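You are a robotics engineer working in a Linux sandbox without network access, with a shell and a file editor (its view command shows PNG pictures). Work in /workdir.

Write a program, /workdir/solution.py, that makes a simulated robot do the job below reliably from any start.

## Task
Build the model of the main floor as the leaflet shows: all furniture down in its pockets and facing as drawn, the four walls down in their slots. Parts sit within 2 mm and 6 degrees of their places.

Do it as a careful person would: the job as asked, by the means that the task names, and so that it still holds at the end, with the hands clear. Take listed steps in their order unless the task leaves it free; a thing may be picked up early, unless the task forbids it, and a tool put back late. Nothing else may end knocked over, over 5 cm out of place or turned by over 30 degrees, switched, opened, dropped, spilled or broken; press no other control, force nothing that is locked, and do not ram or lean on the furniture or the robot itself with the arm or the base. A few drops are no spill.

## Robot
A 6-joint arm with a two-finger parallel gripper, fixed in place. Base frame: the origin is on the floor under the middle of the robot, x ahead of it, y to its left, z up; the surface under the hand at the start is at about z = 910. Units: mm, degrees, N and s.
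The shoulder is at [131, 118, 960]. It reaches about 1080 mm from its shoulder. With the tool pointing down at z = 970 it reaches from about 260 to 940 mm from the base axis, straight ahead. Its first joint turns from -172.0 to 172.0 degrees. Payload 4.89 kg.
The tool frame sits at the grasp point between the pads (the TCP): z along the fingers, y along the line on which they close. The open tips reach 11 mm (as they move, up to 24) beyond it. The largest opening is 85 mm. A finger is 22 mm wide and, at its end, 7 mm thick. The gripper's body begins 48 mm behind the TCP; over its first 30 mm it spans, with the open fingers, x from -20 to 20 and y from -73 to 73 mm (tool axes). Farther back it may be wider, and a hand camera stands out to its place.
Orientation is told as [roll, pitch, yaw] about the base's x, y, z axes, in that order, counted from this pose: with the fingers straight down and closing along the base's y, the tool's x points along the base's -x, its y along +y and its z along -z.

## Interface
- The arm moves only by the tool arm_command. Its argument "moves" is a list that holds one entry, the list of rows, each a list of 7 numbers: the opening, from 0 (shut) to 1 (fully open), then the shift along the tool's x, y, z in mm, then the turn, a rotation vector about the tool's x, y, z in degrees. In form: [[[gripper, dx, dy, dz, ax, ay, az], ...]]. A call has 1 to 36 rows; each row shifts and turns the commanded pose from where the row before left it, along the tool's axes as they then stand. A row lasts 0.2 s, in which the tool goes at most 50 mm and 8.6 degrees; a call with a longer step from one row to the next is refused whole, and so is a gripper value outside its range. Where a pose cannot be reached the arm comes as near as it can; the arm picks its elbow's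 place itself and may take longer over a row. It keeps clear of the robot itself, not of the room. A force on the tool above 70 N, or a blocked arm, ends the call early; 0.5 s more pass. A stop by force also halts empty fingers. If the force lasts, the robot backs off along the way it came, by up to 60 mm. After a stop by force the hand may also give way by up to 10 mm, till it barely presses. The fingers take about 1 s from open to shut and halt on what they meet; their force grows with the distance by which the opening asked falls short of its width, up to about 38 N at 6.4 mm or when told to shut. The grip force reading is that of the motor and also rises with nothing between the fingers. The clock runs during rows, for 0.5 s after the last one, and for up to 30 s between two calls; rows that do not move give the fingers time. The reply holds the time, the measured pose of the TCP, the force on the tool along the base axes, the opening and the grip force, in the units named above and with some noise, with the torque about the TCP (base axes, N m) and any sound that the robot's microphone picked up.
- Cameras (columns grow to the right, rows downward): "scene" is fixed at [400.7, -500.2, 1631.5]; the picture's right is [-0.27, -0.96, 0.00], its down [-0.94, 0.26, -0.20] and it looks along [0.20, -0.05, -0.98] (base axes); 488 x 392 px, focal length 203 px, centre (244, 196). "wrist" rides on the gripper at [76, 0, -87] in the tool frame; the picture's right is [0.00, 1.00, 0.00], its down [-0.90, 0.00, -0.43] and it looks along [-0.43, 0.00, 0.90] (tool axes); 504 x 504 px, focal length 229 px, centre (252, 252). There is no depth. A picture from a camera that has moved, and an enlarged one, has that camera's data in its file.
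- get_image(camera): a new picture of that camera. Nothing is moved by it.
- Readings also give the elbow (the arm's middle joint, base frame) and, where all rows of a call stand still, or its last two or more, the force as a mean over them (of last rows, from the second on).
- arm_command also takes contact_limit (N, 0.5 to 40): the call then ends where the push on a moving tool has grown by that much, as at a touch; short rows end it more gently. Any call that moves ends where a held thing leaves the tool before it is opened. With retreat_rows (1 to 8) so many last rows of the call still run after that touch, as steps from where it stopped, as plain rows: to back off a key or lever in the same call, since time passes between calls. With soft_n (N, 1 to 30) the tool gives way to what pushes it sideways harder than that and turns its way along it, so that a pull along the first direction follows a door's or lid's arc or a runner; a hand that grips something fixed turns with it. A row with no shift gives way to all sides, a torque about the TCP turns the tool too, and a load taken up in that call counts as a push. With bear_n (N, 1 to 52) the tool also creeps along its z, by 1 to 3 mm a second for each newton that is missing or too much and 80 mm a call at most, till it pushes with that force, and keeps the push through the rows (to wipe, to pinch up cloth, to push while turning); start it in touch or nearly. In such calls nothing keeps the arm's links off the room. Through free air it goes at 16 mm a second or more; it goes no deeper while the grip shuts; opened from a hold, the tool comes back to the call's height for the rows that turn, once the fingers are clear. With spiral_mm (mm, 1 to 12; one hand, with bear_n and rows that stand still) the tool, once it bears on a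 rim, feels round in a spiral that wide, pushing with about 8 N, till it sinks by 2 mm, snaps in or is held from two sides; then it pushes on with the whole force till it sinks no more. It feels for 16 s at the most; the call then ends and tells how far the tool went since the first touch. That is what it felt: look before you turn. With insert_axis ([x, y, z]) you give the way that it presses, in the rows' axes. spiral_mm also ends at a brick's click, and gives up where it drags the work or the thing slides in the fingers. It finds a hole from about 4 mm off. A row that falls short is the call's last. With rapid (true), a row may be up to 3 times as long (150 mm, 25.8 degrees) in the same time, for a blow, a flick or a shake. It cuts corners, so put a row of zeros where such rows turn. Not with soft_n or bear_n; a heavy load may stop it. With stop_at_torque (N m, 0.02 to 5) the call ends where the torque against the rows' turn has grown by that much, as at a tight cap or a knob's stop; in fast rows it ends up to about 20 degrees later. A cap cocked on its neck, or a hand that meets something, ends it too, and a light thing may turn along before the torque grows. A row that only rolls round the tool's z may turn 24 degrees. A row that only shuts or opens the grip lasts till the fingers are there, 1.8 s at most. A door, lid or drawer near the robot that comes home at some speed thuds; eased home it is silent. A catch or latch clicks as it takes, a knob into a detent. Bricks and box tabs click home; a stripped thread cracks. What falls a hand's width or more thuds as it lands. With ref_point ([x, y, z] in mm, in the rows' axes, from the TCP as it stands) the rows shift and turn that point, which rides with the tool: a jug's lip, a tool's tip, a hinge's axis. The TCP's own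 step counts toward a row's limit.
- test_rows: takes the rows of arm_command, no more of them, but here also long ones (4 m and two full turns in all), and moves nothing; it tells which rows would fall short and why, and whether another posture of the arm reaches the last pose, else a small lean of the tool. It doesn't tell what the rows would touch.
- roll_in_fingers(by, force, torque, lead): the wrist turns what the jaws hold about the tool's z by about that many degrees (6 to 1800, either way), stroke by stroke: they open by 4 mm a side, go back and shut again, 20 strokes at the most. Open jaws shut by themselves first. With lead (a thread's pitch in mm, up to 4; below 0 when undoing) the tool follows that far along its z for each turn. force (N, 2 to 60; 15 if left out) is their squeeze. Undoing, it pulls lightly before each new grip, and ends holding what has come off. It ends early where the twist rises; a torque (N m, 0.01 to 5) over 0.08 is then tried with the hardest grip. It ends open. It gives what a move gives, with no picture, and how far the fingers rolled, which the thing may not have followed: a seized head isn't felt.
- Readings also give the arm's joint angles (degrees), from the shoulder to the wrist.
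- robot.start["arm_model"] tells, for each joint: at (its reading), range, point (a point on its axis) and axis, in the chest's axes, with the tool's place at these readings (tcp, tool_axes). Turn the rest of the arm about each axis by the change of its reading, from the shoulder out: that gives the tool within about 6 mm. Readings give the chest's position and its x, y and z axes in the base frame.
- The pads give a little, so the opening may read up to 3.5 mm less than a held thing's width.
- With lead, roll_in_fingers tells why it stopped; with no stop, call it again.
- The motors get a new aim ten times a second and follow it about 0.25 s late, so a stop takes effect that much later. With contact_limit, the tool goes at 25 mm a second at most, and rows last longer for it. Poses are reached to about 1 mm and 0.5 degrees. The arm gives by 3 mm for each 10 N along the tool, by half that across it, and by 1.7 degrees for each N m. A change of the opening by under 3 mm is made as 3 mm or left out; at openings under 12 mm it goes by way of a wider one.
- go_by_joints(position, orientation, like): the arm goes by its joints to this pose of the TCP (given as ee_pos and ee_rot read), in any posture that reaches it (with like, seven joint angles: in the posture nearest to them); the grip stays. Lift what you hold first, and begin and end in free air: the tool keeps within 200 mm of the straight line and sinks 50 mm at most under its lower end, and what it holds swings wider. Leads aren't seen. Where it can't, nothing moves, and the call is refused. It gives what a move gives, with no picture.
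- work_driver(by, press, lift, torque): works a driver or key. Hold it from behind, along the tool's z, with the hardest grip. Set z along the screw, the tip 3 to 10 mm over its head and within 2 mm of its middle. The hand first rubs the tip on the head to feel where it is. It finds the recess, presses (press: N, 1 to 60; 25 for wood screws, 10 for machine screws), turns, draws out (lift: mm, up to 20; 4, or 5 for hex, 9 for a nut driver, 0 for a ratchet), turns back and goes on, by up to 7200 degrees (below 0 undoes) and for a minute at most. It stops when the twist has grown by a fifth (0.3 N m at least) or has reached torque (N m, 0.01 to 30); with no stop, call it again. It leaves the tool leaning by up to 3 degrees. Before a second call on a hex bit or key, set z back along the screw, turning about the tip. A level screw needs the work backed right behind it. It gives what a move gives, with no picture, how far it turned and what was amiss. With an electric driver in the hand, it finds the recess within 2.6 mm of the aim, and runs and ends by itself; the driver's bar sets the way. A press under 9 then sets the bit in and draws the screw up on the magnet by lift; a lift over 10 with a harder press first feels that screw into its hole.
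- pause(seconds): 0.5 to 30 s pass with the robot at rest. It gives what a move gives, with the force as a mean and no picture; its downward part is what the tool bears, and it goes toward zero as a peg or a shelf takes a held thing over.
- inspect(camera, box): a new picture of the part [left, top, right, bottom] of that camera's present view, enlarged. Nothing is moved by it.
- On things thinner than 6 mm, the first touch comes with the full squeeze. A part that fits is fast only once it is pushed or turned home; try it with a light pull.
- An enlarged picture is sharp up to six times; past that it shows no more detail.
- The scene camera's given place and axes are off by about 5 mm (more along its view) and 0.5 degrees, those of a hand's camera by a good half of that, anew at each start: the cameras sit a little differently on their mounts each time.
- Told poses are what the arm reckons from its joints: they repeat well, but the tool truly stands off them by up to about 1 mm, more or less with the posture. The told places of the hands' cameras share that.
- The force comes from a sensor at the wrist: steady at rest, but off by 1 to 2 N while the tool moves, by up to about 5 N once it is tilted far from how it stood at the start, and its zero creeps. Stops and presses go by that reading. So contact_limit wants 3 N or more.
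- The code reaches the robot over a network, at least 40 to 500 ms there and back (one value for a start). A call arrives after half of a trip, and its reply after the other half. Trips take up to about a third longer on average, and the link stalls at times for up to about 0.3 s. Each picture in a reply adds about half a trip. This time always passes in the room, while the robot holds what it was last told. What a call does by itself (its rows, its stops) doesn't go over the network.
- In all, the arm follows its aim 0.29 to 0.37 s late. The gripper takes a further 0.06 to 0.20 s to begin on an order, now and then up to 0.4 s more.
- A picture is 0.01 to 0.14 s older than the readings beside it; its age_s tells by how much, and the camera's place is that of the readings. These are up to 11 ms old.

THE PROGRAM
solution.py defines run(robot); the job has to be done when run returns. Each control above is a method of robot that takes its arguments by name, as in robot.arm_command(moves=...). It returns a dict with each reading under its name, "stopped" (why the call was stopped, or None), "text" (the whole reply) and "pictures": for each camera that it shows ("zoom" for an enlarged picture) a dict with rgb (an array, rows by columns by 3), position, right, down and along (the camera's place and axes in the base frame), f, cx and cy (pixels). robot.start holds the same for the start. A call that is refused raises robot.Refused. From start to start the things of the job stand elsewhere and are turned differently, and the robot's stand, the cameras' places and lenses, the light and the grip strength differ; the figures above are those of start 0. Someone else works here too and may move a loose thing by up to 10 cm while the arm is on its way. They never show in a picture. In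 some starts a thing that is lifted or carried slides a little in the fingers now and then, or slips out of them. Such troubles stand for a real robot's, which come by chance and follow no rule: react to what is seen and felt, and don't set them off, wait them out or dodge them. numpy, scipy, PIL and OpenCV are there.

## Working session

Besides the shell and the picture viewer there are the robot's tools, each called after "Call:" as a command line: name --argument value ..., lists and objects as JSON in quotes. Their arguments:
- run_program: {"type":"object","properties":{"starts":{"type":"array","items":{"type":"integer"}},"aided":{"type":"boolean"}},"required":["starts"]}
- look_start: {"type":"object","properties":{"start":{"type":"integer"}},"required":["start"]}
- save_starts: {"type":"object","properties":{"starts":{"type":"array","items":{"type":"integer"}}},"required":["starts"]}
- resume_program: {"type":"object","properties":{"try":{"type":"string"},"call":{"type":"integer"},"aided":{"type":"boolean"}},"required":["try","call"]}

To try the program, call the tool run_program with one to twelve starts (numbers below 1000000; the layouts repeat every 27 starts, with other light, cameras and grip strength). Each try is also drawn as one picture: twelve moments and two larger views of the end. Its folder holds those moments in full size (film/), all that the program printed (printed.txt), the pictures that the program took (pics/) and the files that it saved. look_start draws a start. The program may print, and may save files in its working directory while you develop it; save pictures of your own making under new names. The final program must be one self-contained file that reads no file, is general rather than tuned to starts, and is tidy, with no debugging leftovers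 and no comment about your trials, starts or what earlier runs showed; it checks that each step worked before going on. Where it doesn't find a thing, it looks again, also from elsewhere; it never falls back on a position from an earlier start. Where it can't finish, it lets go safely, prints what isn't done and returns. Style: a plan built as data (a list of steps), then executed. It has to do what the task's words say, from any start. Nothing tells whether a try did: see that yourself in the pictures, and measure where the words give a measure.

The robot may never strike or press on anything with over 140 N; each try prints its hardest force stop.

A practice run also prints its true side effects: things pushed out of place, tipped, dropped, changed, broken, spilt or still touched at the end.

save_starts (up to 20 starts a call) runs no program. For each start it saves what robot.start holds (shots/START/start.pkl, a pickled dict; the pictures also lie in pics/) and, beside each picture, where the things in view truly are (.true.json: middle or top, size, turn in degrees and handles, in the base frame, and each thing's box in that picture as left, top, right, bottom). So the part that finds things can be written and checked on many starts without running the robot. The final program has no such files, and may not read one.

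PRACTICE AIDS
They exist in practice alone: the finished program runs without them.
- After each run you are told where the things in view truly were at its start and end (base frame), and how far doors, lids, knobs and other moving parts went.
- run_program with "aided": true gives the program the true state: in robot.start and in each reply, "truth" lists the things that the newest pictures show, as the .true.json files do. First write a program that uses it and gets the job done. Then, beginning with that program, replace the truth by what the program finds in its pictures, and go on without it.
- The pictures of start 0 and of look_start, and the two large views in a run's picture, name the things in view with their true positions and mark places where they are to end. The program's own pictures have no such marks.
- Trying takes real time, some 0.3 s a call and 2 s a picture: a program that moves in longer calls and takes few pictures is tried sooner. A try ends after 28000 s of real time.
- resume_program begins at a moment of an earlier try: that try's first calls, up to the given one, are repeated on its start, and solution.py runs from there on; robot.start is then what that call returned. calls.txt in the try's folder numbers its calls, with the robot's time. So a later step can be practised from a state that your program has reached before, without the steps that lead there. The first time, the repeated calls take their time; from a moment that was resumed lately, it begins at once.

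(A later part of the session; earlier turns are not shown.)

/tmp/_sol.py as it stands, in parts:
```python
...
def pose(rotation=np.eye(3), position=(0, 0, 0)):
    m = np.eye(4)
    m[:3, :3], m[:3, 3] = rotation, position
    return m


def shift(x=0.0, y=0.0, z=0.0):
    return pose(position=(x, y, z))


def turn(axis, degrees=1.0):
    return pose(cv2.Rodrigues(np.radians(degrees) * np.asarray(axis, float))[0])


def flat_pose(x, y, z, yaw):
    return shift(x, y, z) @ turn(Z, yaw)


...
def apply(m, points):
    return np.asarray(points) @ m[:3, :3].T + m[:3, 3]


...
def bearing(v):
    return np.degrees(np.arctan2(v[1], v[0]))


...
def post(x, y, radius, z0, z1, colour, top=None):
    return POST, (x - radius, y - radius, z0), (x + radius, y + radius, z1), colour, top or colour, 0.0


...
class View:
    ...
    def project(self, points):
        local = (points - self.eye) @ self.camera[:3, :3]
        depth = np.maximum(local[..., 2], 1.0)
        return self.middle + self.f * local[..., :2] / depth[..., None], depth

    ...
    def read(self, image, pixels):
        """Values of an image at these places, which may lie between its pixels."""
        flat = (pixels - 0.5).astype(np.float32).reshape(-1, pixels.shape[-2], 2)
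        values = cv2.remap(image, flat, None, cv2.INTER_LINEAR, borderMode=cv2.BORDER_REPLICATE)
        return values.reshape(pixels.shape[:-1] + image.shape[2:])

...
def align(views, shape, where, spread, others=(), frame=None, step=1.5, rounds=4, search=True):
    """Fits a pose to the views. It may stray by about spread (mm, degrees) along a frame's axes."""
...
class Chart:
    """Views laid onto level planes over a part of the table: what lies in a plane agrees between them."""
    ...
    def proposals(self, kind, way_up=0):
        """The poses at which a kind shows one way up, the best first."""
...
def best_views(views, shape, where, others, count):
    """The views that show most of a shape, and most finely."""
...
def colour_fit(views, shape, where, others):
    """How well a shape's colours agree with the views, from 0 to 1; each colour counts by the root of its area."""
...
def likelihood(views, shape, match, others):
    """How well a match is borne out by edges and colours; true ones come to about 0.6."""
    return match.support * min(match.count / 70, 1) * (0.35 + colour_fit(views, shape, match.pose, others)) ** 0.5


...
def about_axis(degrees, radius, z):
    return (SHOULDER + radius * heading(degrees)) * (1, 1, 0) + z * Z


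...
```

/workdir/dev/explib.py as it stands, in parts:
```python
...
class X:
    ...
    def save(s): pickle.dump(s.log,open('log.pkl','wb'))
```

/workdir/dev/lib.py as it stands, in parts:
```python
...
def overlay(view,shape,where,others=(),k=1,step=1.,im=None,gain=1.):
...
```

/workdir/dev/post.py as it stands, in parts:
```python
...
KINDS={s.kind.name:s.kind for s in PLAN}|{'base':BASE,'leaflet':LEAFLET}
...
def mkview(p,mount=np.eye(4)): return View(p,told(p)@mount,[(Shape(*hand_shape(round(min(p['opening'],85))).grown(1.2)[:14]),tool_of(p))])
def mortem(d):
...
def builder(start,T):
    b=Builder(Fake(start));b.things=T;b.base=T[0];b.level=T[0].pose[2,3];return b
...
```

Call:
run_program --starts '[0,3,5,6,9,12]' --aided true

```text
start 0: the program ran to its end; ended at 1374 s after 544 calls; force stops 0; side effects: none; picture: runs/029_start0/film.png
truly, at the start (base frame, mm): model base middle [561.0, -380.0, 920.0], turned -136.0 degrees; model sink counter middle [633.0, -54.0, 935.0], turned 160.0 degrees; model range middle [999.0, -170.0, 935.0], turned -150.0 degrees; model fridge middle [198.0, -650.0, 947.0], turned 139.0 degrees; model island middle [949.0, -19.0, 931.0], turned 34.0 degrees; model dining table middle [967.0, -256.0, 928.0], turned -156.0 degrees; model chair middle [198.0, -794.0, 931.0], turned 90.0 degrees; model chair middle [281.0, -495.0, 931.0], turned -95.0 degrees; model chair middle [674.0, -133.0, 931.0], turned -83.0 degrees; model chair middle [838.0, -146.0, 931.0], turned 153.0 degrees; model sofa middle [428.0, -840.0, 929.0], turned 179.0 degrees; model coffee table middle [232.0, -419.0, 921.0], turned 17.0 degrees; model lamp table middle [431.0, -648.0, 933.0], turned 126.0 degrees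; model mirror wall middle [631.0, -630.0, 977.0], turned -157.0 degrees; model cupboard wall middle [825.0, -382.0, 977.0], turned -130.0 degrees; model wide window wall middle [794.0, -224.0, 977.0], turned -26.0 degrees
truly, at the end (base frame, mm): model base middle [561.0, -380.0, 920.0], turned -136.0 degrees; model sink counter middle [708.0, -262.0, 949.0], turned -46.0 degrees; model range middle [700.0, -323.0, 949.0], turned -136.0 degrees; model fridge middle [661.0, -358.0, 961.0], turned -136.0 degrees; model island middle [612.0, -290.0, 945.0], turned -136.0 degrees; model dining table middle [555.0, -386.0, 942.0], turned -136.0 degrees; model chair middle [527.0, -358.0, 945.0], turned 44.0 degrees; model chair middle [527.0, -414.0, 945.0], turned 134.0 degrees; model chair middle [583.0, -415.0, 945.0], turned -136.0 degrees; model chair middle [584.0, -359.0, 945.0], turned -46.0 degrees; model sofa middle [477.0, -493.0, 943.0], turned -136.0 degrees; model coffee table middle [475.0, -461.0, 935.0], turned 45.0 degrees; model lamp table middle [555.0, -463.0, 947.0], turned 45.0 degrees; model mirror wall middle [563.0, -483.0, 979.0], turned -136.0 degrees; model cupboard wall middle [708.0, -341.0, 979.0], turned -136.0 degrees; model wide window wall middle [710.0, -238.0, 979.0], turned -46.0 degrees
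[0 p0 97s] survey edge [-45.21 254.  ] level 910.8 n=22 missing []
sofa: it is not where it was
[296 p124 688s] examine 0 0.07/573 sofa [ 428. -840.  929.] yaw 179 up 1.00
   [322] taps [5.2, -0.7, -0.8] True
   [466] LET GO three window wall row 4/7
   [466] STOP the held thing left the tool (practice) [-0.8  0.3  0.6]
three window wall: it slipped out of the fingers
[502 p199 1261s] straighten three window wall
[514 p202 1283s] review cupboard wall
[524 p207 1314s] straighten cupboard wall
peak MB 571

start 3: the program ran to its end; ended at 1944 s after 680 calls; force stops 0; side effects: none; picture: runs/029_start3/film.png
truly, at the start (base frame, mm): model base middle [535.0, -25.0, 920.0], turned -124.0 degrees; model sink counter middle [655.0, 466.0, 935.0], turned -121.0 degrees; model range middle [404.0, 410.0, 935.0], turned -13.0 degrees; model fridge middle [954.0, -354.0, 947.0], turned 82.0 degrees; model island middle [788.0, 366.0, 931.0], turned 117.0 degrees; model dining table middle [676.0, 366.0, 928.0], turned -120.0 degrees; model chair middle [680.0, -435.0, 931.0], turned -159.0 degrees; model chair middle [511.0, 345.0, 931.0], turned -137.0 degrees; model chair middle [425.0, 294.0, 931.0], turned -26.0 degrees; model sofa middle [773.0, -374.0, 929.0], turned 2.0 degrees; model coffee table middle [598.0, -426.0, 921.0], turned -55.0 degrees; model lamp table middle [658.0, -516.0, 933.0], turned -86.0 degrees; model mirror wall middle [793.0, -128.0, 977.0], turned -93.0 degrees; model cupboard wall middle [802.0, 85.0, 977.0], turned -83.0 degrees; model wide window wall middle [700.0, 264.0, 977.0], turned 18.0 degrees; model three window wall middle [588.0, -334.0, 977.0], turned 23.0 degrees
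truly, at the end (base frame, mm): model base middle [535.0, -25.0, 920.0], turned -124.0 degrees; model sink counter middle [656.0, 120.0, 949.0], turned -34.0 degrees; model range middle [662.0, 59.0, 949.0], turned -124.0 degrees; model fridge middle [954.0, -354.0, 947.0], turned 82.0 degrees; model island middle [568.0, 74.0, 945.0], turned -124.0 degrees; model dining table middle [532.0, -31.0, 942.0], turned -124.0 degrees; model chair middle [509.0, -65.0, 945.0], turned 145.0 degrees; model chair middle [564.0, -55.0, 945.0], turned -124.0 degrees; model chair middle [499.0, -10.0, 945.0], turned 55.0 degrees; model chair middle [554.0, 1.0, 945.0], turned -35.0 degrees; model sofa middle [476.0, -153.0, 943.0], turned -124.0 degrees; model coffee table middle [468.0, -122.0, 935.0], turned -124.0 degrees; model lamp table middle [546.0, -107.0, 947.0], turned -34.0 degrees; model mirror wall middle [557.0, -126.0, 979.0], turned -124.0 degrees; model cupboard wall middle [672.0, 42.0, 979.0], turned -124.0 degrees; model wide window wall middle [654.0, 144.0, 979.0], turned -34.0 degrees
[53 p25 129s] search missing ['fridge']
[89 p42 183s] search missing ['fridge']
[126 p59 233s] search missing ['fridge']
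[0 p0 233s] survey edge [  0.06 188.  ] level 910.4 n=21 missing ['fridge']
[164 p76 326s] search missing ['fridge']
[169 p78 343s] search missing ['fridge']
[156 p73 343s] examine 0 0.13/302 fridge [ 671. -775.  948.] yaw -89 up -1.00
[215 p98 452s] search missing ['fridge']
[220 p100 468s] search missing ['fridge']
[207 p95 468s] examine 0 0.18/271 fridge [ 731. -736.  946.] yaw -179 up -1.00
[256 p117 535s] search missing ['fridge']
   [438] taps [6.7, 7.7, 1.6, 1.6] True
   [601] LET GO wide window wall row 1/15
   [601] STOP the held thing left the tool (practice) [0.7 0.4 0.1]
wide window wall: it slipped out of the fingers
[608 p251 1473s] search missing ['fridge']
Not done: the fridge of step 2 is not in its place.
peak MB 806

start 5: the program ran to its end; ended at 2026 s after 697 calls; force stops 0; side effects: none; picture: runs/029_start5/film.png
truly, at the start (base frame, mm): model base middle [683.0, -157.0, 920.0], turned -92.0 degrees; model sink counter middle [704.0, 221.0, 935.0], turned 153.0 degrees; model range middle [554.0, -155.0, 935.0], turned 84.0 degrees; model fridge middle [940.0, -346.0, 947.0], turned -174.0 degrees; model island middle [866.0, 240.0, 931.0], turned 128.0 degrees; model dining table middle [430.0, -16.0, 928.0], turned -141.0 degrees; model chair middle [511.0, -361.0, 931.0], turned 72.0 degrees; model chair middle [459.0, -163.0, 931.0], turned 168.0 degrees; model chair middle [540.0, 112.0, 931.0], turned -161.0 degrees; model chair middle [913.0, 139.0, 931.0], turned -144.0 degrees; model sofa middle [821.0, -556.0, 929.0], turned 6.0 degrees; model coffee table middle [641.0, -580.0, 921.0], turned 121.0 degrees; model lamp table middle [559.0, -662.0, 933.0], turned 115.0 degrees; model mirror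 wall middle [865.0, -263.0, 977.0], turned -87.0 degrees; model cupboard wall middle [839.0, 19.0, 977.0], turned -80.0 degrees; model wide window wall middle [689.0, 132.0, 977.0], turned -4.0 degrees
truly, at the end (base frame, mm): model base middle [678.0, -161.0, 920.0], turned -91.0 degrees; model sink counter middle [700.0, 26.0, 949.0], turned -1.0 degrees; model range middle [738.0, -22.0, 949.0], turned -91.0 degrees; model dining table middle [679.0, -170.0, 942.0], turned 178.0 degrees; model chair middle [679.0, -209.0, 945.0], turned 179.0 degrees; model chair middle [719.0, -170.0, 945.0], turned -91.0 degrees; model chair middle [639.0, -169.0, 945.0], turned 89.0 degrees; model sofa middle [699.0, -300.0, 943.0], turned -91.0 degrees; model coffee table middle [675.0, -279.0, 935.0], turned 89.0 degrees; model lamp table middle [732.0, -225.0, 947.0], turned 179.0 degrees; model mirror wall middle [752.0, -233.0, 979.0], turned -91.0 degrees; model wide window wall middle [685.0, 45.0, 979.0], turned -1.0 degrees; model three window wall middle [677.0, -368.0, 979.0], turned -1.0 degrees; wall rest middle [674.0, -453.0, 920.0], turned -4.0 degrees; wall rest middle [866.0, -263.0, 920.0], turned -87.0 degrees
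[53 p25 134s] search missing ['fridge']
[0 p0 180s] survey edge [ -0.09 239.  ] level 911.1 n=22 missing []
[108 p49 238s] feel_in timeout
   [102] taps [5.4, 5.4, 5.4, 5.4, 5.4, 5.5, 5.8] False
[119 p51 273s] feel_in stopped in row 3: it sank and bears agai
   [113] taps [5.3, 5.3, 5.3, 5.4, 5.4, 5.5, 5.5] False
[136 p53 325s] feel_in stopped in row 3: it sank and bears agai
   [124] taps [4.6, 4.6, 4.6, 4.6, 4.7, 4.7, 4.5, 4.5, 4.6, 4.6, 4.7, 4.7, 5.0] False
fridge: it did not go in
   [235] STOP stopped in row 22: the held thing left the tool; the commanded pose is now the measured one [0.1 0.7 0.1]
island: it slipped out of the fingers
   [332] taps [6.0, 6.9, 1.1, 1.1] True
   [380] taps [7.9, 7.9, 2.1, 2.1] True
   [517] LET GO cupboard wall row 0/6
   [517] STOP the held thing left the tool (practice) [-0.3  0.6 -0.1]
cupboard wall: it slipped out of the fingers
[528 p205 1460s] plan lean 70 w6 tw0 cost 16.6+1.8+0.8 STAGE
[535 p206 1500s] stand_in ok
[547 p209 1523s] plan lean 10 w6 tw0 cost 11.5+1.0+0.7 STAGE
[553 p210 1549s] stand_in ok
   [648] STOP stopped in row 8: the held thing left the tool; the commanded pose is now the measured one [-0.4  0.5 -0.7]
three window wall: it slipped out of the fingers
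peak MB 580

start 6: the program ran to its end; ended at 1405 s after 500 calls; force stops 0; side effects: none; picture: runs/029_start6/film.png
truly, at the start (base frame, mm): model base middle [600.0, -30.0, 920.0], turned -92.0 degrees; model sink counter middle [633.0, 399.0, 935.0], turned 167.0 degrees; model range middle [427.0, 401.0, 935.0], turned -153.0 degrees; model fridge middle [847.0, -363.0, 947.0], turned 111.0 degrees; model island middle [732.0, 245.0, 931.0], turned -147.0 degrees; model dining table middle [739.0, 398.0, 928.0], turned -148.0 degrees; model chair middle [563.0, -363.0, 931.0], turned -94.0 degrees; model chair middle [393.0, -168.0, 931.0], turned -7.0 degrees; model chair middle [747.0, 462.0, 931.0], turned -152.0 degrees; model chair middle [736.0, 43.0, 931.0], turned -109.0 degrees; model sofa middle [611.0, -535.0, 929.0], turned 51.0 degrees; model coffee table middle [827.0, -293.0, 921.0], turned -97.0 degrees; model lamp table middle [743.0, -324.0, 933.0], turned 40.0 degrees; model mirror wall middle [806.0, -135.0, 977.0], turned -67.0 degrees; model cupboard wall middle [824.0, 56.0, 977.0], turned -128.0 degrees; model wide window wall middle [536.0, 265.0, 977.0], turned -15.0 degrees
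truly, at the end (base frame, mm): model base middle [600.0, -30.0, 920.0], turned -92.0 degrees; model sink counter middle [623.0, 157.0, 949.0], turned -2.0 degrees; model range middle [661.0, 109.0, 949.0], turned -91.0 degrees; model fridge middle [657.0, 55.0, 961.0], turned -92.0 degrees; model island middle [574.0, 71.0, 945.0], turned -91.0 degrees; model dining table middle [601.0, -38.0, 942.0], turned 178.0 degrees; model chair middle [600.0, -77.0, 945.0], turned 178.0 degrees; model chair middle [602.0, 2.0, 945.0], turned -2.0 degrees; model chair middle [562.0, -37.0, 945.0], turned 88.0 degrees; model chair middle [641.0, -39.0, 945.0], turned -91.0 degrees; model sofa middle [619.0, -169.0, 943.0], turned -92.0 degrees; model coffee table middle [596.0, -148.0, 935.0], turned 88.0 degrees; model lamp table middle [653.0, -94.0, 947.0], turned 88.0 degrees; model mirror wall middle [673.0, -103.0, 979.0], turned -92.0 degrees; model cupboard wall middle [679.0, 100.0, 979.0], turned -91.0 degrees; model wide window wall middle [609.0, 176.0, 979.0], turned -2.0 degrees
[0 p0 127s] survey edge [ -0.1 188. ] level 911.8 n=22 missing []
   [260] taps [7.6, 8.0, 2.1, 2.1] True
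   [336] taps [3.5, 3.5, -1.7, -1.8] True
   [422] LET GO wide window wall row 3/6
   [422] STOP the held thing left the tool (practice) [-0.6  0.4 -0.1]
wide window wall: it slipped out of the fingers
peak MB 575

start 9: the program ran to its end; ended at 1892 s after 630 calls; force stops 0; side effects: none; picture: runs/029_start9/film.png
truly, at the start (base frame, mm): model base middle [612.0, -29.0, 920.0], turned -89.0 degrees; model sink counter middle [679.0, 470.0, 935.0], turned 21.0 degrees; model range middle [464.0, 84.0, 935.0], turned 114.0 degrees; model fridge middle [537.0, -423.0, 947.0], turned -55.0 degrees; model island middle [546.0, 418.0, 931.0], turned 16.0 degrees; model dining table middle [705.0, 313.0, 928.0], turned -171.0 degrees; model chair middle [427.0, -283.0, 931.0], turned 49.0 degrees; model chair middle [744.0, -371.0, 931.0], turned -28.0 degrees; model chair middle [867.0, 390.0, 931.0], turned -120.0 degrees; model chair middle [772.0, 107.0, 931.0], turned 5.0 degrees; model sofa middle [928.0, -338.0, 929.0], turned 103.0 degrees; model coffee table middle [809.0, -408.0, 921.0], turned -61.0 degrees; model lamp table middle [476.0, -343.0, 933.0], turned -26.0 degrees; model mirror wall middle [853.0, -95.0, 977.0], turned -68.0 degrees; model cupboard wall middle [845.0, 115.0, 977.0], turned -93.0 degrees; model wide window wall middle [511.0, 255.0, 977.0], turned -1.0 degrees
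truly, at the end (base frame, mm): model base middle [612.0, -29.0, 920.0], turned -89.0 degrees; model sink counter middle [626.0, 159.0, 949.0], turned 1.0 degrees; model range middle [666.0, 112.0, 949.0], turned -89.0 degrees; model fridge middle [664.0, 59.0, 961.0], turned -89.0 degrees; model island middle [580.0, 71.0, 945.0], turned -89.0 degrees; model dining table middle [613.0, -37.0, 942.0], turned -178.0 degrees; model chair middle [612.0, 3.0, 945.0], turned 1.0 degrees; model chair middle [614.0, -77.0, 945.0], turned -179.0 degrees; model chair middle [574.0, -38.0, 945.0], turned 91.0 degrees; model chair middle [653.0, -36.0, 945.0], turned -88.0 degrees; model sofa middle [638.0, -167.0, 943.0], turned -89.0 degrees; model coffee table middle [614.0, -147.0, 935.0], turned -90.0 degrees; model lamp table middle [668.0, -89.0, 947.0], turned 1.0 degrees; model mirror wall middle [688.0, -98.0, 979.0], turned -89.0 degrees; model cupboard wall middle [683.0, 105.0, 979.0], turned -89.0 degrees; model wide window wall middle [609.0, 177.0, 979.0], turned 1.0 degrees
[0 p0 134s] survey edge [  0.06 188.  ] level 911.3 n=22 missing []
[188 p78 487s] feel_in timeout
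   [182] taps [6.4, 6.4, 6.4, 6.4, 6.4, 6.4, 6.0] False
[199 p80 529s] feel_in timeout
   [193] taps [5.8, 5.7, 5.6, 5.7, 5.6, 5.7, 5.5] False
[210 p82 563s] feel_in timeout
   [204] taps [6.1, 6.2, 6.1, 5.9, 5.9, 6.1, 6.2] False
dining table: it did not go in
   [520] LET GO three window wall row 2/8
   [520] STOP the held thing left the tool (practice) [-0.8 -1.  -0.4]
three window wall: it slipped out of the fingers
three window wall: the fingers did not close on it
[547 p209 1474s] search missing ['wide window wall']
[537 p204 1502s] examine 0 0.44/478 three window wall [ 655. -332.  930.] yaw 151 up 0.27
[557 p214 1546s] plan lean 34 w6 tw58 cost 15.4+12.2+0.6 STAGE
   [562] STOP stopped in row 5: the held thing left the tool; the commanded pose is now the measured one [-1.7  0.9 -1.1]
three window wall: it slipped out of the fingers
   [587] rim 4.9
[601 p229 1701s] review mirror wall
[611 p234 1735s] straighten mirror wall
peak MB 581

start 12: the program ran to its end; ended at 1391 s after 567 calls; force stops 0; side effects: none; picture: runs/029_start12/film.png
truly, at the start (base frame, mm): model base middle [751.0, 37.0, 920.0], turned -87.0 degrees; model sink counter middle [696.0, 515.0, 935.0], turned -97.0 degrees; model range middle [586.0, 41.0, 935.0], turned 131.0 degrees; model fridge middle [503.0, -118.0, 947.0], turned 69.0 degrees; model island middle [820.0, 409.0, 931.0], turned 16.0 degrees; model dining table middle [535.0, 398.0, 928.0], turned -8.0 degrees; model chair middle [715.0, -361.0, 931.0], turned -52.0 degrees; model chair middle [834.0, -357.0, 931.0], turned -13.0 degrees; model chair middle [661.0, 371.0, 931.0], turned 174.0 degrees; model chair middle [520.0, 255.0, 931.0], turned 42.0 degrees; model sofa middle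 [977.0, -296.0, 929.0], turned 2.0 degrees; model coffee table middle [631.0, -345.0, 921.0], turned -100.0 degrees; model lamp table middle [564.0, -292.0, 933.0], turned -7.0 degrees; model mirror wall middle [924.0, -75.0, 977.0], turned -83.0 degrees; model cupboard wall middle [895.0, 170.0, 977.0], turned -90.0 degrees; model wide window wall middle [750.0, 317.0, 977.0], turned -15.0 degrees
truly, at the end (base frame, mm): model base middle [751.0, 37.0, 920.0], turned -87.0 degrees; model sink counter middle [760.0, 226.0, 949.0], turned 3.0 degrees; model range middle [802.0, 179.0, 949.0], turned -87.0 degrees; model fridge middle [800.0, 126.0, 961.0], turned -87.0 degrees; model island middle [717.0, 135.0, 945.0], turned -88.0 degrees; model dining table middle [752.0, 29.0, 942.0], turned -86.0 degrees; model chair middle [754.0, -10.0, 945.0], turned -178.0 degrees; model chair middle [712.0, 28.0, 945.0], turned 93.0 degrees; model chair middle [750.0, 69.0, 945.0], turned 2.0 degrees; model chair middle [792.0, 31.0, 945.0], turned -88.0 degrees; model sofa middle [780.0, -101.0, 943.0], turned -87.0 degrees; model coffee table middle [756.0, -80.0, 935.0], turned -88.0 degrees; model lamp table middle [809.0, -22.0, 947.0], turned 3.0 degrees; model mirror wall middle [829.0, -30.0, 979.0], turned -87.0 degrees; model cupboard wall middle [820.0, 172.0, 979.0], turned -87.0 degrees; model wide window wall middle [744.0, 243.0, 979.0], turned 3.0 degrees
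[51 p25 93s] search missing ['fridge']
[85 p42 134s] search missing ['fridge']
[0 p0 169s] survey edge [  0.08 287.  ] level 911.6 n=22 missing []
   [235] taps [4.8, 5.1, 0.1, 0.0] True
   [460] LET GO cupboard wall row 0/5
   [460] STOP the held thing left the tool (practice) [ 0.1  1.3 -0.1]
cupboard wall: it slipped out of the fingers
peak MB 571
```

```bash
cd /workdir; cat src/50_search.py; cat dev/show.py; cat dev/lib.py
```

```text
# ------------------------------------------------------ searching the table

def likeness(hue, colour, loose=1.0):
    """How well hues agree with a colour, from 0 to 1."""
    wanted = np.log(colour).astype(np.float32) @ TO_HUE
    spread = np.array([0.17 * loose, 0.03, 0.035], np.float32) + 0.17 * abs(wanted)
    return 1 / (1 + 0.5 * (((hue - wanted) / spread) ** 2).sum(-1)) ** 2


def grounded(shape, rotation):
    """The pose in which a shape, so turned, stands on z = 0 with its middle over the origin."""
    corners = apply(rotation, shape.corners)
    return shift(*-corners.mean(0)[:2], -corners[:, 2].min()) @ rotation


@functools.cache
def stances(kind):
    """The ways in which a kind can rest, upright first: furniture on a level top, a wall in a rest."""
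    if kind.rest:
        return [kind.stance @ grounded(plate(kind), turn(Y, angle)) for angle in (0, 90, -90, 180)]
    hull, balls = ConvexHull(kind.shape.edges(2.0)[0]), balls_of(kind.shape)
    weight = np.average(balls[:, :3], axis=0, weights=balls[:, 3] ** 3)
    found = [kind.stance]
    for corners, (*normal, offset) in zip(hull.points[hull.simplices], hull.equations):
        shares = np.linalg.lstsq(np.c_[(corners[1:] - corners[0]).T, normal], weight - corners[0], rcond=None)[0][:2]
        known = max((stance @ turn(Z, angle))[2, :3] @ np.negative(normal) for stance in found for angle in kind.same)
        if shares.min() >= 0 and shares.sum() <= 1 and known < 0.93:
            lying = pose(Rotation.align_vectors([-Z], [normal])[0].as_matrix())
            found.append(shift(*apply(lying, weight) * (-1, -1, 0) - offset * Z) @ lying)
    return found


@functools.cache
def ways_up(kind):
    """The poses in which a kind is looked for. A wall that has fallen may lean on something at any angle."""
    if not kind.rest:
        return stances(kind)
    leans = [turn(X, angle) for angle in (0, 18, 33, 46, 57, 68, 79, 90)]
    leans += [turn(Y, angle) @ turn(X, 90) for angle in np.degrees(np.array([12, 24]) / plate(kind).hi[0, 0])]
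    poses = [grounded(plate(kind), lean) for lean in leans]
    return [kind.stance, *poses, shift(z=35) @ poses[7]]


@functools.cache
def pattern(kind, way_up):
    """What shows of a kind from above: (x, y, z, direction) on its flat edges, and (x, y, z, colour) on its tops."""
    stance = ways_up(kind)[way_up]
    bodies = [(kind.shape, stance)]
    if kind.rest:
        bodies = [(plate(kind), stance)] if way_up else [*bodies, (kind.rest.shape, pose())]
    middle, radius = apply(stance, kind.shape.centre), kind.shape.radius + 15
    blank = dict(rgb=np.zeros((120, 120, 3), np.uint8), f=60 * 2000 / radius, cx=60, cy=60)
    edges = []
    for azimuth in (45, 135, 225, 315, None):
        lean = pose() if azimuth is None else turn(heading(azimuth), 18)
        view = View(blank, shift(*middle) @ lean @ shift(z=2000) @ DOWN)
        for body in bodies:
            found = Outline(view, *body, [other for other in bodies if other is not body], radius / 25)
            edges += [(*p, bearing(w)) for p, w in zip(found.points, found.ways) if abs(w[2]) < 0.6]
    depth, body, _, colour = view.cast(bodies, view.pixels)
    inset = ndimage.distance_transform_cdt((body >= 0).reshape(120, 120), "taxicab").ravel()
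    inner = inset >= min(3, inset.max())
    tops = np.c_[view.eye + view.rays(view.pixels[inner]) * depth[inner, None], colour[inner]]
    return [rows[(len(rows) * (HALTON[:count, 0] + 1) / 2).astype(int)]
            for rows, count in ((np.array(edges), 60), (tops, 30))]


class Chart:
    """Views laid onto level planes over a part of the table: what lies in a plane agrees between them."""

    def __init__(self, views, frame, half, cell):
        self.corner, self.cell = frame @ shift(-half[0], -half[1]), cell
        self.size = tuple(int(2 * h / cell) + 1 for h in half)
        self.sheets, self.layers = [(view, self.features(view)) for view in views], {}

    def features(self, view):
        """For each pixel, times its weight: hue, clearness of an edge by its doubled direction, and one."""
        gx, gy = (slope / np.exp(view.tone) for slope in view.slopes)
        gx, gy = (g - cv2.GaussianBlur(g, (0, 0), 4) for g in (gx, gy))
        xx, xy, yy = (gx * gx).sum(2), (gx * gy).sum(2), (gy * gy).sum(2)
        strength, angle = xx + yy, np.arctan2(2 * xy, xx - yy).ravel() / 2
        strength *= np.clip(2 * strength / (ndimage.maximum_filter(strength, 5) + 1e-9), 0, 1) ** 2
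        clear = cv2.dilate(strength / (strength + view.grain ** 2), np.ones((2, 2))).ravel()
        across, pixels = np.c_[np.cos(angle), np.sin(angle)], view.pixels
        slant = (across * (pixels - view.middle)).sum(1) / view.f
        normal = np.c_[across, -slant] @ view.camera[:3, :3].T @ self.corner[:3, :2]
        doubled = 2 * np.arctan2(normal[:, 0], -normal[:, 1])
        steep = np.maximum(-unit(view.rays(pixels))[:, 2], 0)
        scale = (view.eye[2] - self.corner[2, 3]) / view.f
        weight = view.enlarge(view.coarse[1]).ravel() * steep ** 3 / max(scale / self.cell, 0.4)
        sheet = np.c_[view.hue.reshape(-1, 3), clear * np.cos(doubled), clear * np.sin(doubled), np.ones(len(clear))]
        sheet = (sheet * weight[:, None]).astype(np.float32).reshape(*view.rgb.shape[:2], 6)
        blur = 0.5 * self.cell / scale
        gain = np.array([1, 1, 1, max(blur, 1), max(blur, 1), 1], np.float32)
        return cv2.GaussianBlur(sheet, (0, 0), blur) * gain

    def layer(self, height):
        """The mean of the views' features in the plane so far above the table."""
        height = 2 * self.cell * round(height / 2 / self.cell)
        if height not in self.layers:
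            total = np.zeros((*self.size[::-1], 6), np.float32)
            for view, sheet in self.sheets:
                plane = (inv(view.camera) @ self.corner @ shift(z=height))[:3, [0, 1, 3]] * (self.cell, self.cell, 1)
                to_pixels = np.c_[np.eye(3)[:, :2] * view.f, np.r_[view.middle - 0.5, 1]] @ plane
                ahead = np.add.outer(np.arange(self.size[1]) * plane[2, 1], np.arange(self.size[0]) * plane[2, 0])
                flat = cv2.warpPerspective(sheet, to_pixels, self.size, flags=cv2.INTER_LINEAR | cv2.WARP_INVERSE_MAP)
                total += flat * (ahead + plane[2, 2] > 0)[..., None]
            self.layers[height] = np.ascontiguousarray((total / (total[..., 5:] + 0.05)).transpose(2, 0, 1))
        return self.layers[height]

    def spots(self):
        return apply(self.corner, lattice(*(np.arange(n) * self.cell for n in self.size[::-1]), [0])[:, [1, 0, 2]])

    def proposals(self, kind, way_up=0):
        """The poses at which a kind shows one way up, the best first."""
        edges, tops = pattern(kind, way_up)
        radius = norm(edges[:, :2], axis=1).max()
        pad = int(max(radius, norm(tops[:, :2], axis=1).max()) / self.cell) + 2
        padded = functools.cache(lambda height, channel: np.pad(self.layer(height)[channel], pad))
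        agreeing = functools.cache(lambda height, *colour: np.pad(
            likeness(self.layer(height)[:3].transpose(1, 2, 0), colour) * self.layer(height)[5], pad))
        period = 360 if way_up else 360 / len(kind.same)
        best, best_yaw = np.zeros((2, *self.size[::-1]), np.float32)

        def add(total, image, factor, x, y):
            i, j = np.round(apply(turn(Z, yaw), (x, y, 0))[:2] / self.cell).astype(int) + pad
            cv2.scaleAdd(image[j:j + self.size[1], i:i + self.size[0]], factor, total, dst=total)

        for yaw in spaced(0, period, min(12, np.degrees(1.8 * self.cell / radius))):
            edge, colour = np.zeros((2, *best.shape), np.float32)
            for x, y, z, way in edges:
                for channel, factor in enumerate(heading(2 * (way + yaw))[:2], 3):
                    add(edge, padded(round(z), channel), factor / len(edges), x, y)
            for x, y, z, *tint in tops:
                add(colour, agreeing(round(z), *tint), 1 / len(tops), x, y)
            score = np.maximum(edge, 0) * (colour + 0.15)
            best_yaw[score > best] = yaw
            best = np.maximum(best, score)
        peaks = np.flatnonzero((best == ndimage.maximum_filter(best, 7)) & (best > 0.01))
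        peaks = peaks[np.argsort(-best.ravel()[peaks])][:300]
        return [shift(*self.spots[i]) @ turn(Z, bearing(self.corner[:, 0]) + best_yaw.ravel()[i])
                @ ways_up(kind)[way_up] for i in peaks]


def clashes(shape, where, bodies, depth=3.0):
    """Whether a shape would reach so deep into one of the bodies."""
    return room_for(carried(where[None], balls_of(shape)), bodies, 1.0)[0] < -depth


def covers(shape, where, point):
    """Whether a point lies above or below a level body."""
    return shape.distance(apply(inv(where), [point]) * (1, 1, 0) + Z)[0] < 0


def best_views(views, shape, where, others, count):
    """The views that show most of a shape, and most finely."""
    points = apply(where, shape.edges(shape.radius / 3)[0])

    def worth(view):
        pixels, depth = view.project(points)
        shown = view.holds(pixels).mean()
        return shown and shown * (1 - hidden(points, view.eye, [*others, *view.hand])) * view.f / depth.mean()

    worths = np.array([worth(view) for view in views])
    return [views[i] for i in np.argsort(-worths)[:count] if worths[i] > 0.25 * worths.max()]


def hidden(points, eye, bodies):
    """The share of these points that the bodies hide from the eye."""
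    covered = np.zeros(len(points), bool)
    for shape, where in bodies:
        covered |= shape.cast(apply(inv(where), eye), (points - eye) @ where[:3, :3])[0] < 0.99
    return covered.mean()


def colour_fit(views, shape, where, others):
    """How well a shape's colours agree with the views, from 0 to 1; each colour counts by the root of its area."""
    agreements, tints = [np.zeros(0)], [np.zeros(0)]
    for view in views:
        corners = view.project(apply(where, shape.corners))[0]
        lo, hi = np.clip([corners.min(0), corners.max(0)], 1, view.size - 1)
        pixels = lo + (hi - lo) * (HALTON[:900, :2] + 1) / 2
        _, body, face, colour = view.cast([(shape, where), *others, *view.hand], pixels)
        own = body == 0
        if own.any():
            upward = abs(where[2, face[own] % 3]) > 0.7
            seen = view.read(view.hue, pixels[own])
            agreements.append(np.where(upward, likeness(seen, colour[own]), likeness(seen, colour[own], 1.7)))
            tints.append(colour[own].sum(1))
    _, group, sizes = np.unique(np.hstack(tints), return_inverse=True, return_counts=True)
    weight = 1 / np.sqrt(sizes[group] + 10)
    return weight @ np.hstack(agreements) / (weight.sum() + 1e-9)


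def likelihood(views, shape, match, others):
    """How well a match is borne out by edges and colours; true ones come to about 0.6."""
    return match.support * min(match.count / 70, 1) * (0.35 + colour_fit(views, shape, match.pose, others)) ** 0.5


def spot_leaflet(view, ahead, level):
    """How well, at best, the leaflet's drawings correlate with a view, and in which pose."""
    x, z = lattice(spaced(-210, 210, 5), spaced(0, 297, 5)).T
    dark = np.max([((x0 < x) & (x < x1) & (z0 < z) & (z < z1)) * d for x0, x1, z0, z1, d in LEAFLET_DRAWINGS], axis=0)
    x, z, dark = (a.reshape(21, 4, 15, 4).mean((1, 3)).ravel() for a in (x, z, dark))
    points = apply(LEAFLET.stance, np.c_[x, 0 * x, z])
    image, free = cv2.GaussianBlur(-view.tone.mean(2), (0, 0), view.f / 130), view.enlarge(view.coarse[1])

    def agreement(around, out, facing):
        feet = np.array([about_axis(angle, out, level) for angle in around])
        pixels = view.project(apply(turn(Z, facing - 90), points) + feet[:, None])[0]
        shown = view.holds(pixels) * view.read(free, pixels) + 1e-6
        a, b = (v - np.average(v, 1, shown)[:, None] for v in (view.read(image, pixels), dark + 0 * shown))
        scores = (shown * a * b).sum(1) / np.sqrt((shown * (a * a + 0.01)).sum(1) * (shown * b * b).sum(1) + 1)
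        return max(zip(scores * np.sqrt(shown.mean(1)), around, itertools.repeat(out), itertools.repeat(facing)))

    best = max(agreement(ahead + np.arange(-60, 60, 1.2), out, ahead + facing)
               for out in range(550, 1300, 22) for facing in range(-45, 46, 15))
    for zoom in (1, 0.4):
        _, around, out, facing = best
        best = max(agreement(around + zoom * np.linspace(-2, 2, 9), out + zoom * more, facing + zoom * turned)
                   for more in range(-24, 25, 8) for turned in range(-12, 13, 3))
    score, around, out, facing = best
    return score, flat_pose(*about_axis(around, out, level), facing - 90) @ LEAFLET.stance


def spot_edge(view, ahead):
    """Direction and distance of the table's near edge, seen from the arm's first axis, and how clear it is."""
    _, free, spots = view.coarse
    table = cv2.resize(likeness(view.hue, (1, 1, 1)), free.shape[::-1], interpolation=cv2.INTER_AREA)
    near = free & (norm(spots[..., :2] - view.eye[:2], axis=2) < 450)
    table, spots, best = table[near], spots[near] - SHOULDER, []
    distances = np.arange(150, 420, 3)
    for towards in ahead + np.arange(-35, 36):
        beyond = spots @ heading(towards) - distances[:, None]
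        inside, outside = (((side * beyond > 0) & (side * beyond < 40)) for side in (1, -1))
        step = inside @ table / (inside.sum(1) + 10) - (outside @ table + 10) / (outside.sum(1) + 10)
        best.append((step.max(), towards, distances[step.argmax()]))
    clear, towards, distance = max(best)
    return towards, distance, clear
exec(open('/workdir/dev/post.py').read())
log,start,mount,T=mortem(sys.argv[1]);n=int(sys.argv[2]);size=int(sys.argv[3]);ims=[]
for i in map(int,sys.argv[4:]):
    im=cv2.resize(log[i]['rgb'],(size,size),interpolation=cv2.INTER_AREA);cv2.putText(im,f"p{i} c{log[i]['call']}",(4,14),0,.5,(255,255,0),1);ims.append(im)
save(ims,n)
import glob,pickle,sys,time,json
from PIL import Image
sys.path.insert(0,'/workdir/dev')
from mont import mont
import numpy as np
np.set_printoptions(suppress=True,linewidth=170,precision=2)
_src=''.join(open(f).read() for f in sorted(glob.glob('/workdir/src/*.py')))
open('/tmp/_sol.py','w').write(_src)
exec(compile(_src,'/tmp/_sol.py','exec'))
def told(p):
    R=np.c_[p['right'],p['down'],p['along']];u,_,vt=np.linalg.svd(R);return pose(u@vt,p['position'])
def save(ims,n=4,name='m'): Image.fromarray(mont(ims,n)).save(f'/workdir/view/{name}.png')
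def overlay(view,shape,where,others=(),k=1,step=1.,im=None,gain=1.):
    if im is None: im=cv2.resize((view.rgb*gain).clip(0,255).astype(np.uint8),None,fx=k,fy=k,interpolation=cv2.INTER_CUBIC)
    o=Outline(view,shape,where,others,step)
    if not len(o.points): return im
    off,cl=o.peaks(2.)
    for p,d,c in zip(o.pixels,off,cl):
        cv2.circle(im,tuple(((p*k-.5)*16).astype(int)),12,(0,255,0) if c>.4 and abs(d)<1 else (255,0,0),-1,cv2.LINE_AA,4)
    return im
```

View /workdir/runs/029_start3/film.png

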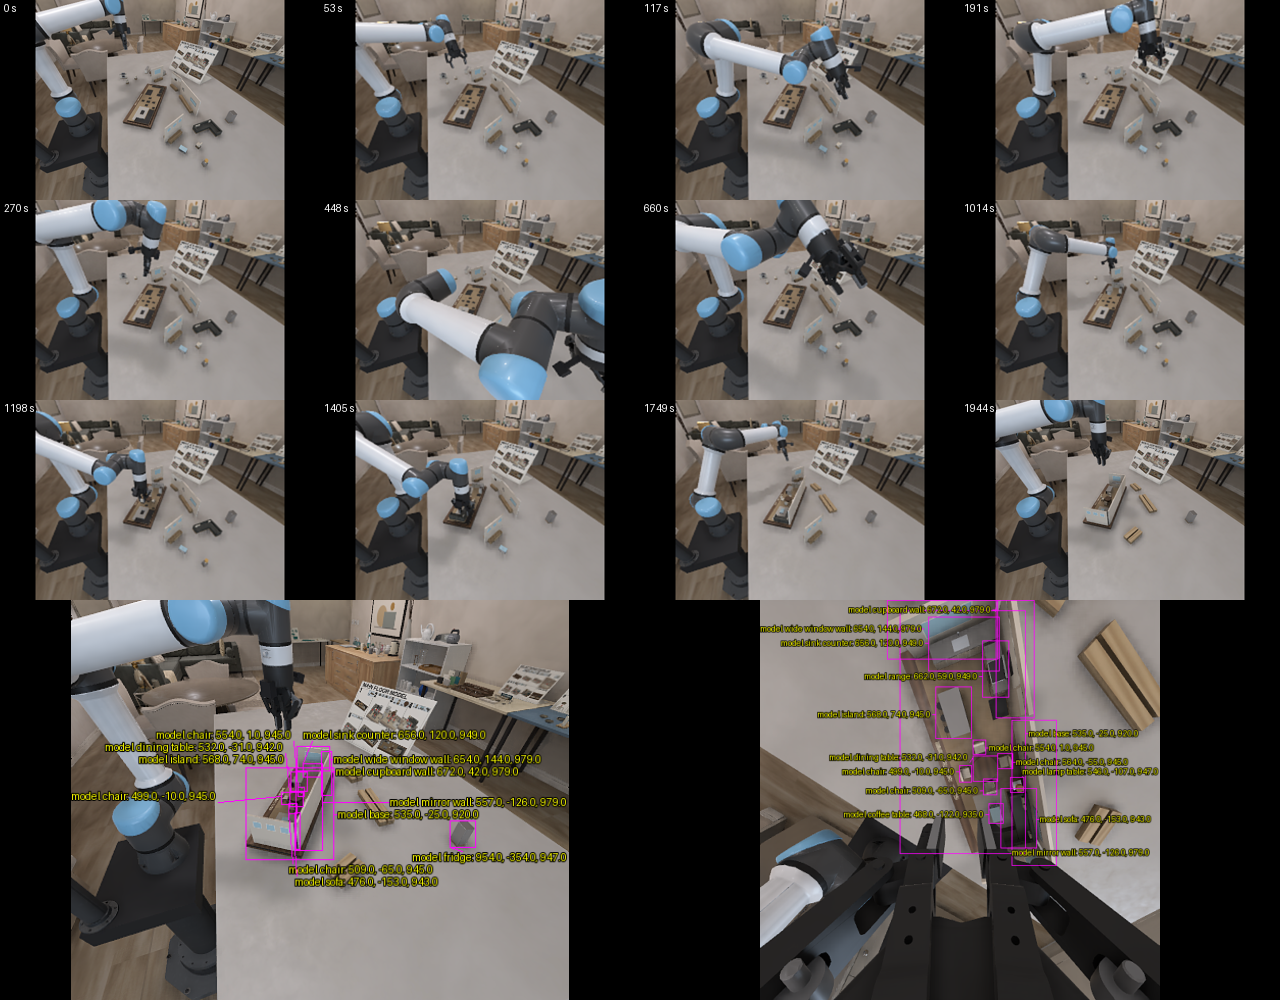

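```bash
cd /workdir; cat > /tmp/f1.py <<'EOF'
exec(open('/workdir/dev/post.py').read())
for d,xy,yaw,r in (('029_start3',(954,-354),82,(8,25)),('029_start5',(940,-346),-174,(8,25)),('029_start12',(503,-118),69,(8,25))):
    log,start,mount,T=mortem(d);b=builder(start,T);K=KINDS['fridge']
    n={'029_start3':25,'029_start5':25,'029_start12':25}[d]
    views=[mkview(p,mount) for p in log[n:n+17]]
    W=flat_pose(*xy,b.level,yaw)
    ch=Chart(views,shift(z=b.level)@shift(*about_axis(b.ahead,650,0))@turn(Z,b.ahead),(500,950),2.5)
    pr=ch.proposals(K)
    print(d,[(i,p[:2,3].round(),round(bearing(p[:,0]))) for i,p in enumerate(pr) if norm(p[:2,3]-xy)<25])
    bv=best_views(views,K.shape,W,[],3)
    ims=[]
    for yw in (0,90,180,270):
        m=align(bv,K.shape,W@turn(Z,yw),(2,2,.3,0,0,2),[],step=K.shape.radius/15)
        print('  ',yw,round(m.support,2),m.count,round(colour_fit(bv,K.shape,m.pose,[]),2),round(likelihood(bv,K.shape,m,[]),2),m.pose[:2,3])
    for v in bv:
        c=v.project(apply(W,K.shape.centre)[None])[0][0].astype(int)
        im=overlay(v,K.shape,W,k=2);im=np.pad(im,((200,200),(200,200),(0,0)))[2*c[1]+80:2*c[1]+320,2*c[0]+80:2*c[0]+320];ims.append(im)
    globals().setdefault('A',[]).extend((ims+[ims[0]*0]*3)[:3])
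save(A,3)
EOF
OMP_NUM_THREADS=1 python3 /tmp/f1.py; grep -n -i -A12 'def fridge\|"fridge"' src/30_models.py | head -50
```

```text
029_start3 [(90, array([ 955., -354.]), 84), (294, array([ 959., -375.]), -55)]
   0 0.83 240.41000000000003 0.41 0.73 [ 955.27 -353.56]
   90 0.56 284.03 0.38 0.48 [ 956.72 -355.63]
   180 0.57 306.1 0.36 0.48 [ 954.26 -353.62]
   270 0.62 233.85000000000005 0.43 0.54 [ 956.46 -356.97]
029_start5 [(1, array([ 941., -345.]), -171)]
   0 0.61 227.9939260922368 0.49 0.56 [ 940.83 -344.72]
   90 0.33 238.41876207610508 0.43 0.29 [ 939.38 -345.5 ]
   180 0.54 217.19600406350713 0.51 0.5 [ 941.02 -346.12]
   270 0.38 193.80711913705164 0.51 0.35 [ 938.82 -347.05]
029_start12 [(48, array([ 502., -116.]), 67), (242, array([ 500., -134.]), 102)]
   0 0.61 162.47000000000003 0.3 0.5 [ 503.41 -119.08]
   90 0.36 110.69999999999999 0.27 0.28 [ 503.45 -115.68]
   180 0.6 112.02000000000001 0.31 0.49 [ 502.31 -118.82]
   270 0.35 113.63 0.24 0.27 [ 503.07 -117.12]
74:FRIDGE = Kind("fridge", Shape(
75-    plinth(34, 30), box(-17, 17, -13.5, 15, 6, 75, METAL, METAL_TOP, 1),
76-    front_print(-12.5, -5.5, 42, 56, -13.7, BLACK), front_print(-2.5, -1.7, 8, 73, -13.7, BLACK),
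77-    post(-4.2, -14.4, 0.7, 30, 64.5, METAL), post(-0.2, -14.4, 0.7, 30, 64.5, METAL)),
78-    [(0, 0.7, 58, X, 34), (0, 0.7, 66, X, 34), (0, 0, 58, Y, 30), (0, 0, 16, X, 34), (0, 0, 16, Y, 30)],
79-    alike=(90, 180, 270))
80-ISLAND = Kind("island", Shape(
81-    plinth(72, 46), box(-34, 34, -4, 22, 6, 40, CREAM), box(-36, 36, -13, 23, 39.9, 42.2, STONE, STONE_TOP),
82-    *[post(x, -16, r, z0, z1, BLACK) for x in (-20, 0, 20) for r, z0, z1 in ((5.3, 6, 30), (6, 30, 32))]),
83-    [(0, 5, 32, X, 72), *[(x, 5, 43, Y, 36) for x in (0, -20, 20)], *[(x, 0, 4, Y, 46) for x in (0, -24, 24)],
84-     (0, 12, 8, X, 72), (0, -14, 4, X, 72), (-24, 10, 21, Z, 42), (24, 10, 21, Z, 42)], hubs=(0, 5))
85-DINING = Kind("dining table", Shape(
86-    plinth(24, 24), post(0, 0, 24, 27.8, 36.1, WALNUT, WALNUT_TOP), post(0, 0, 8.9, 6, 6.1, BLACK),
```

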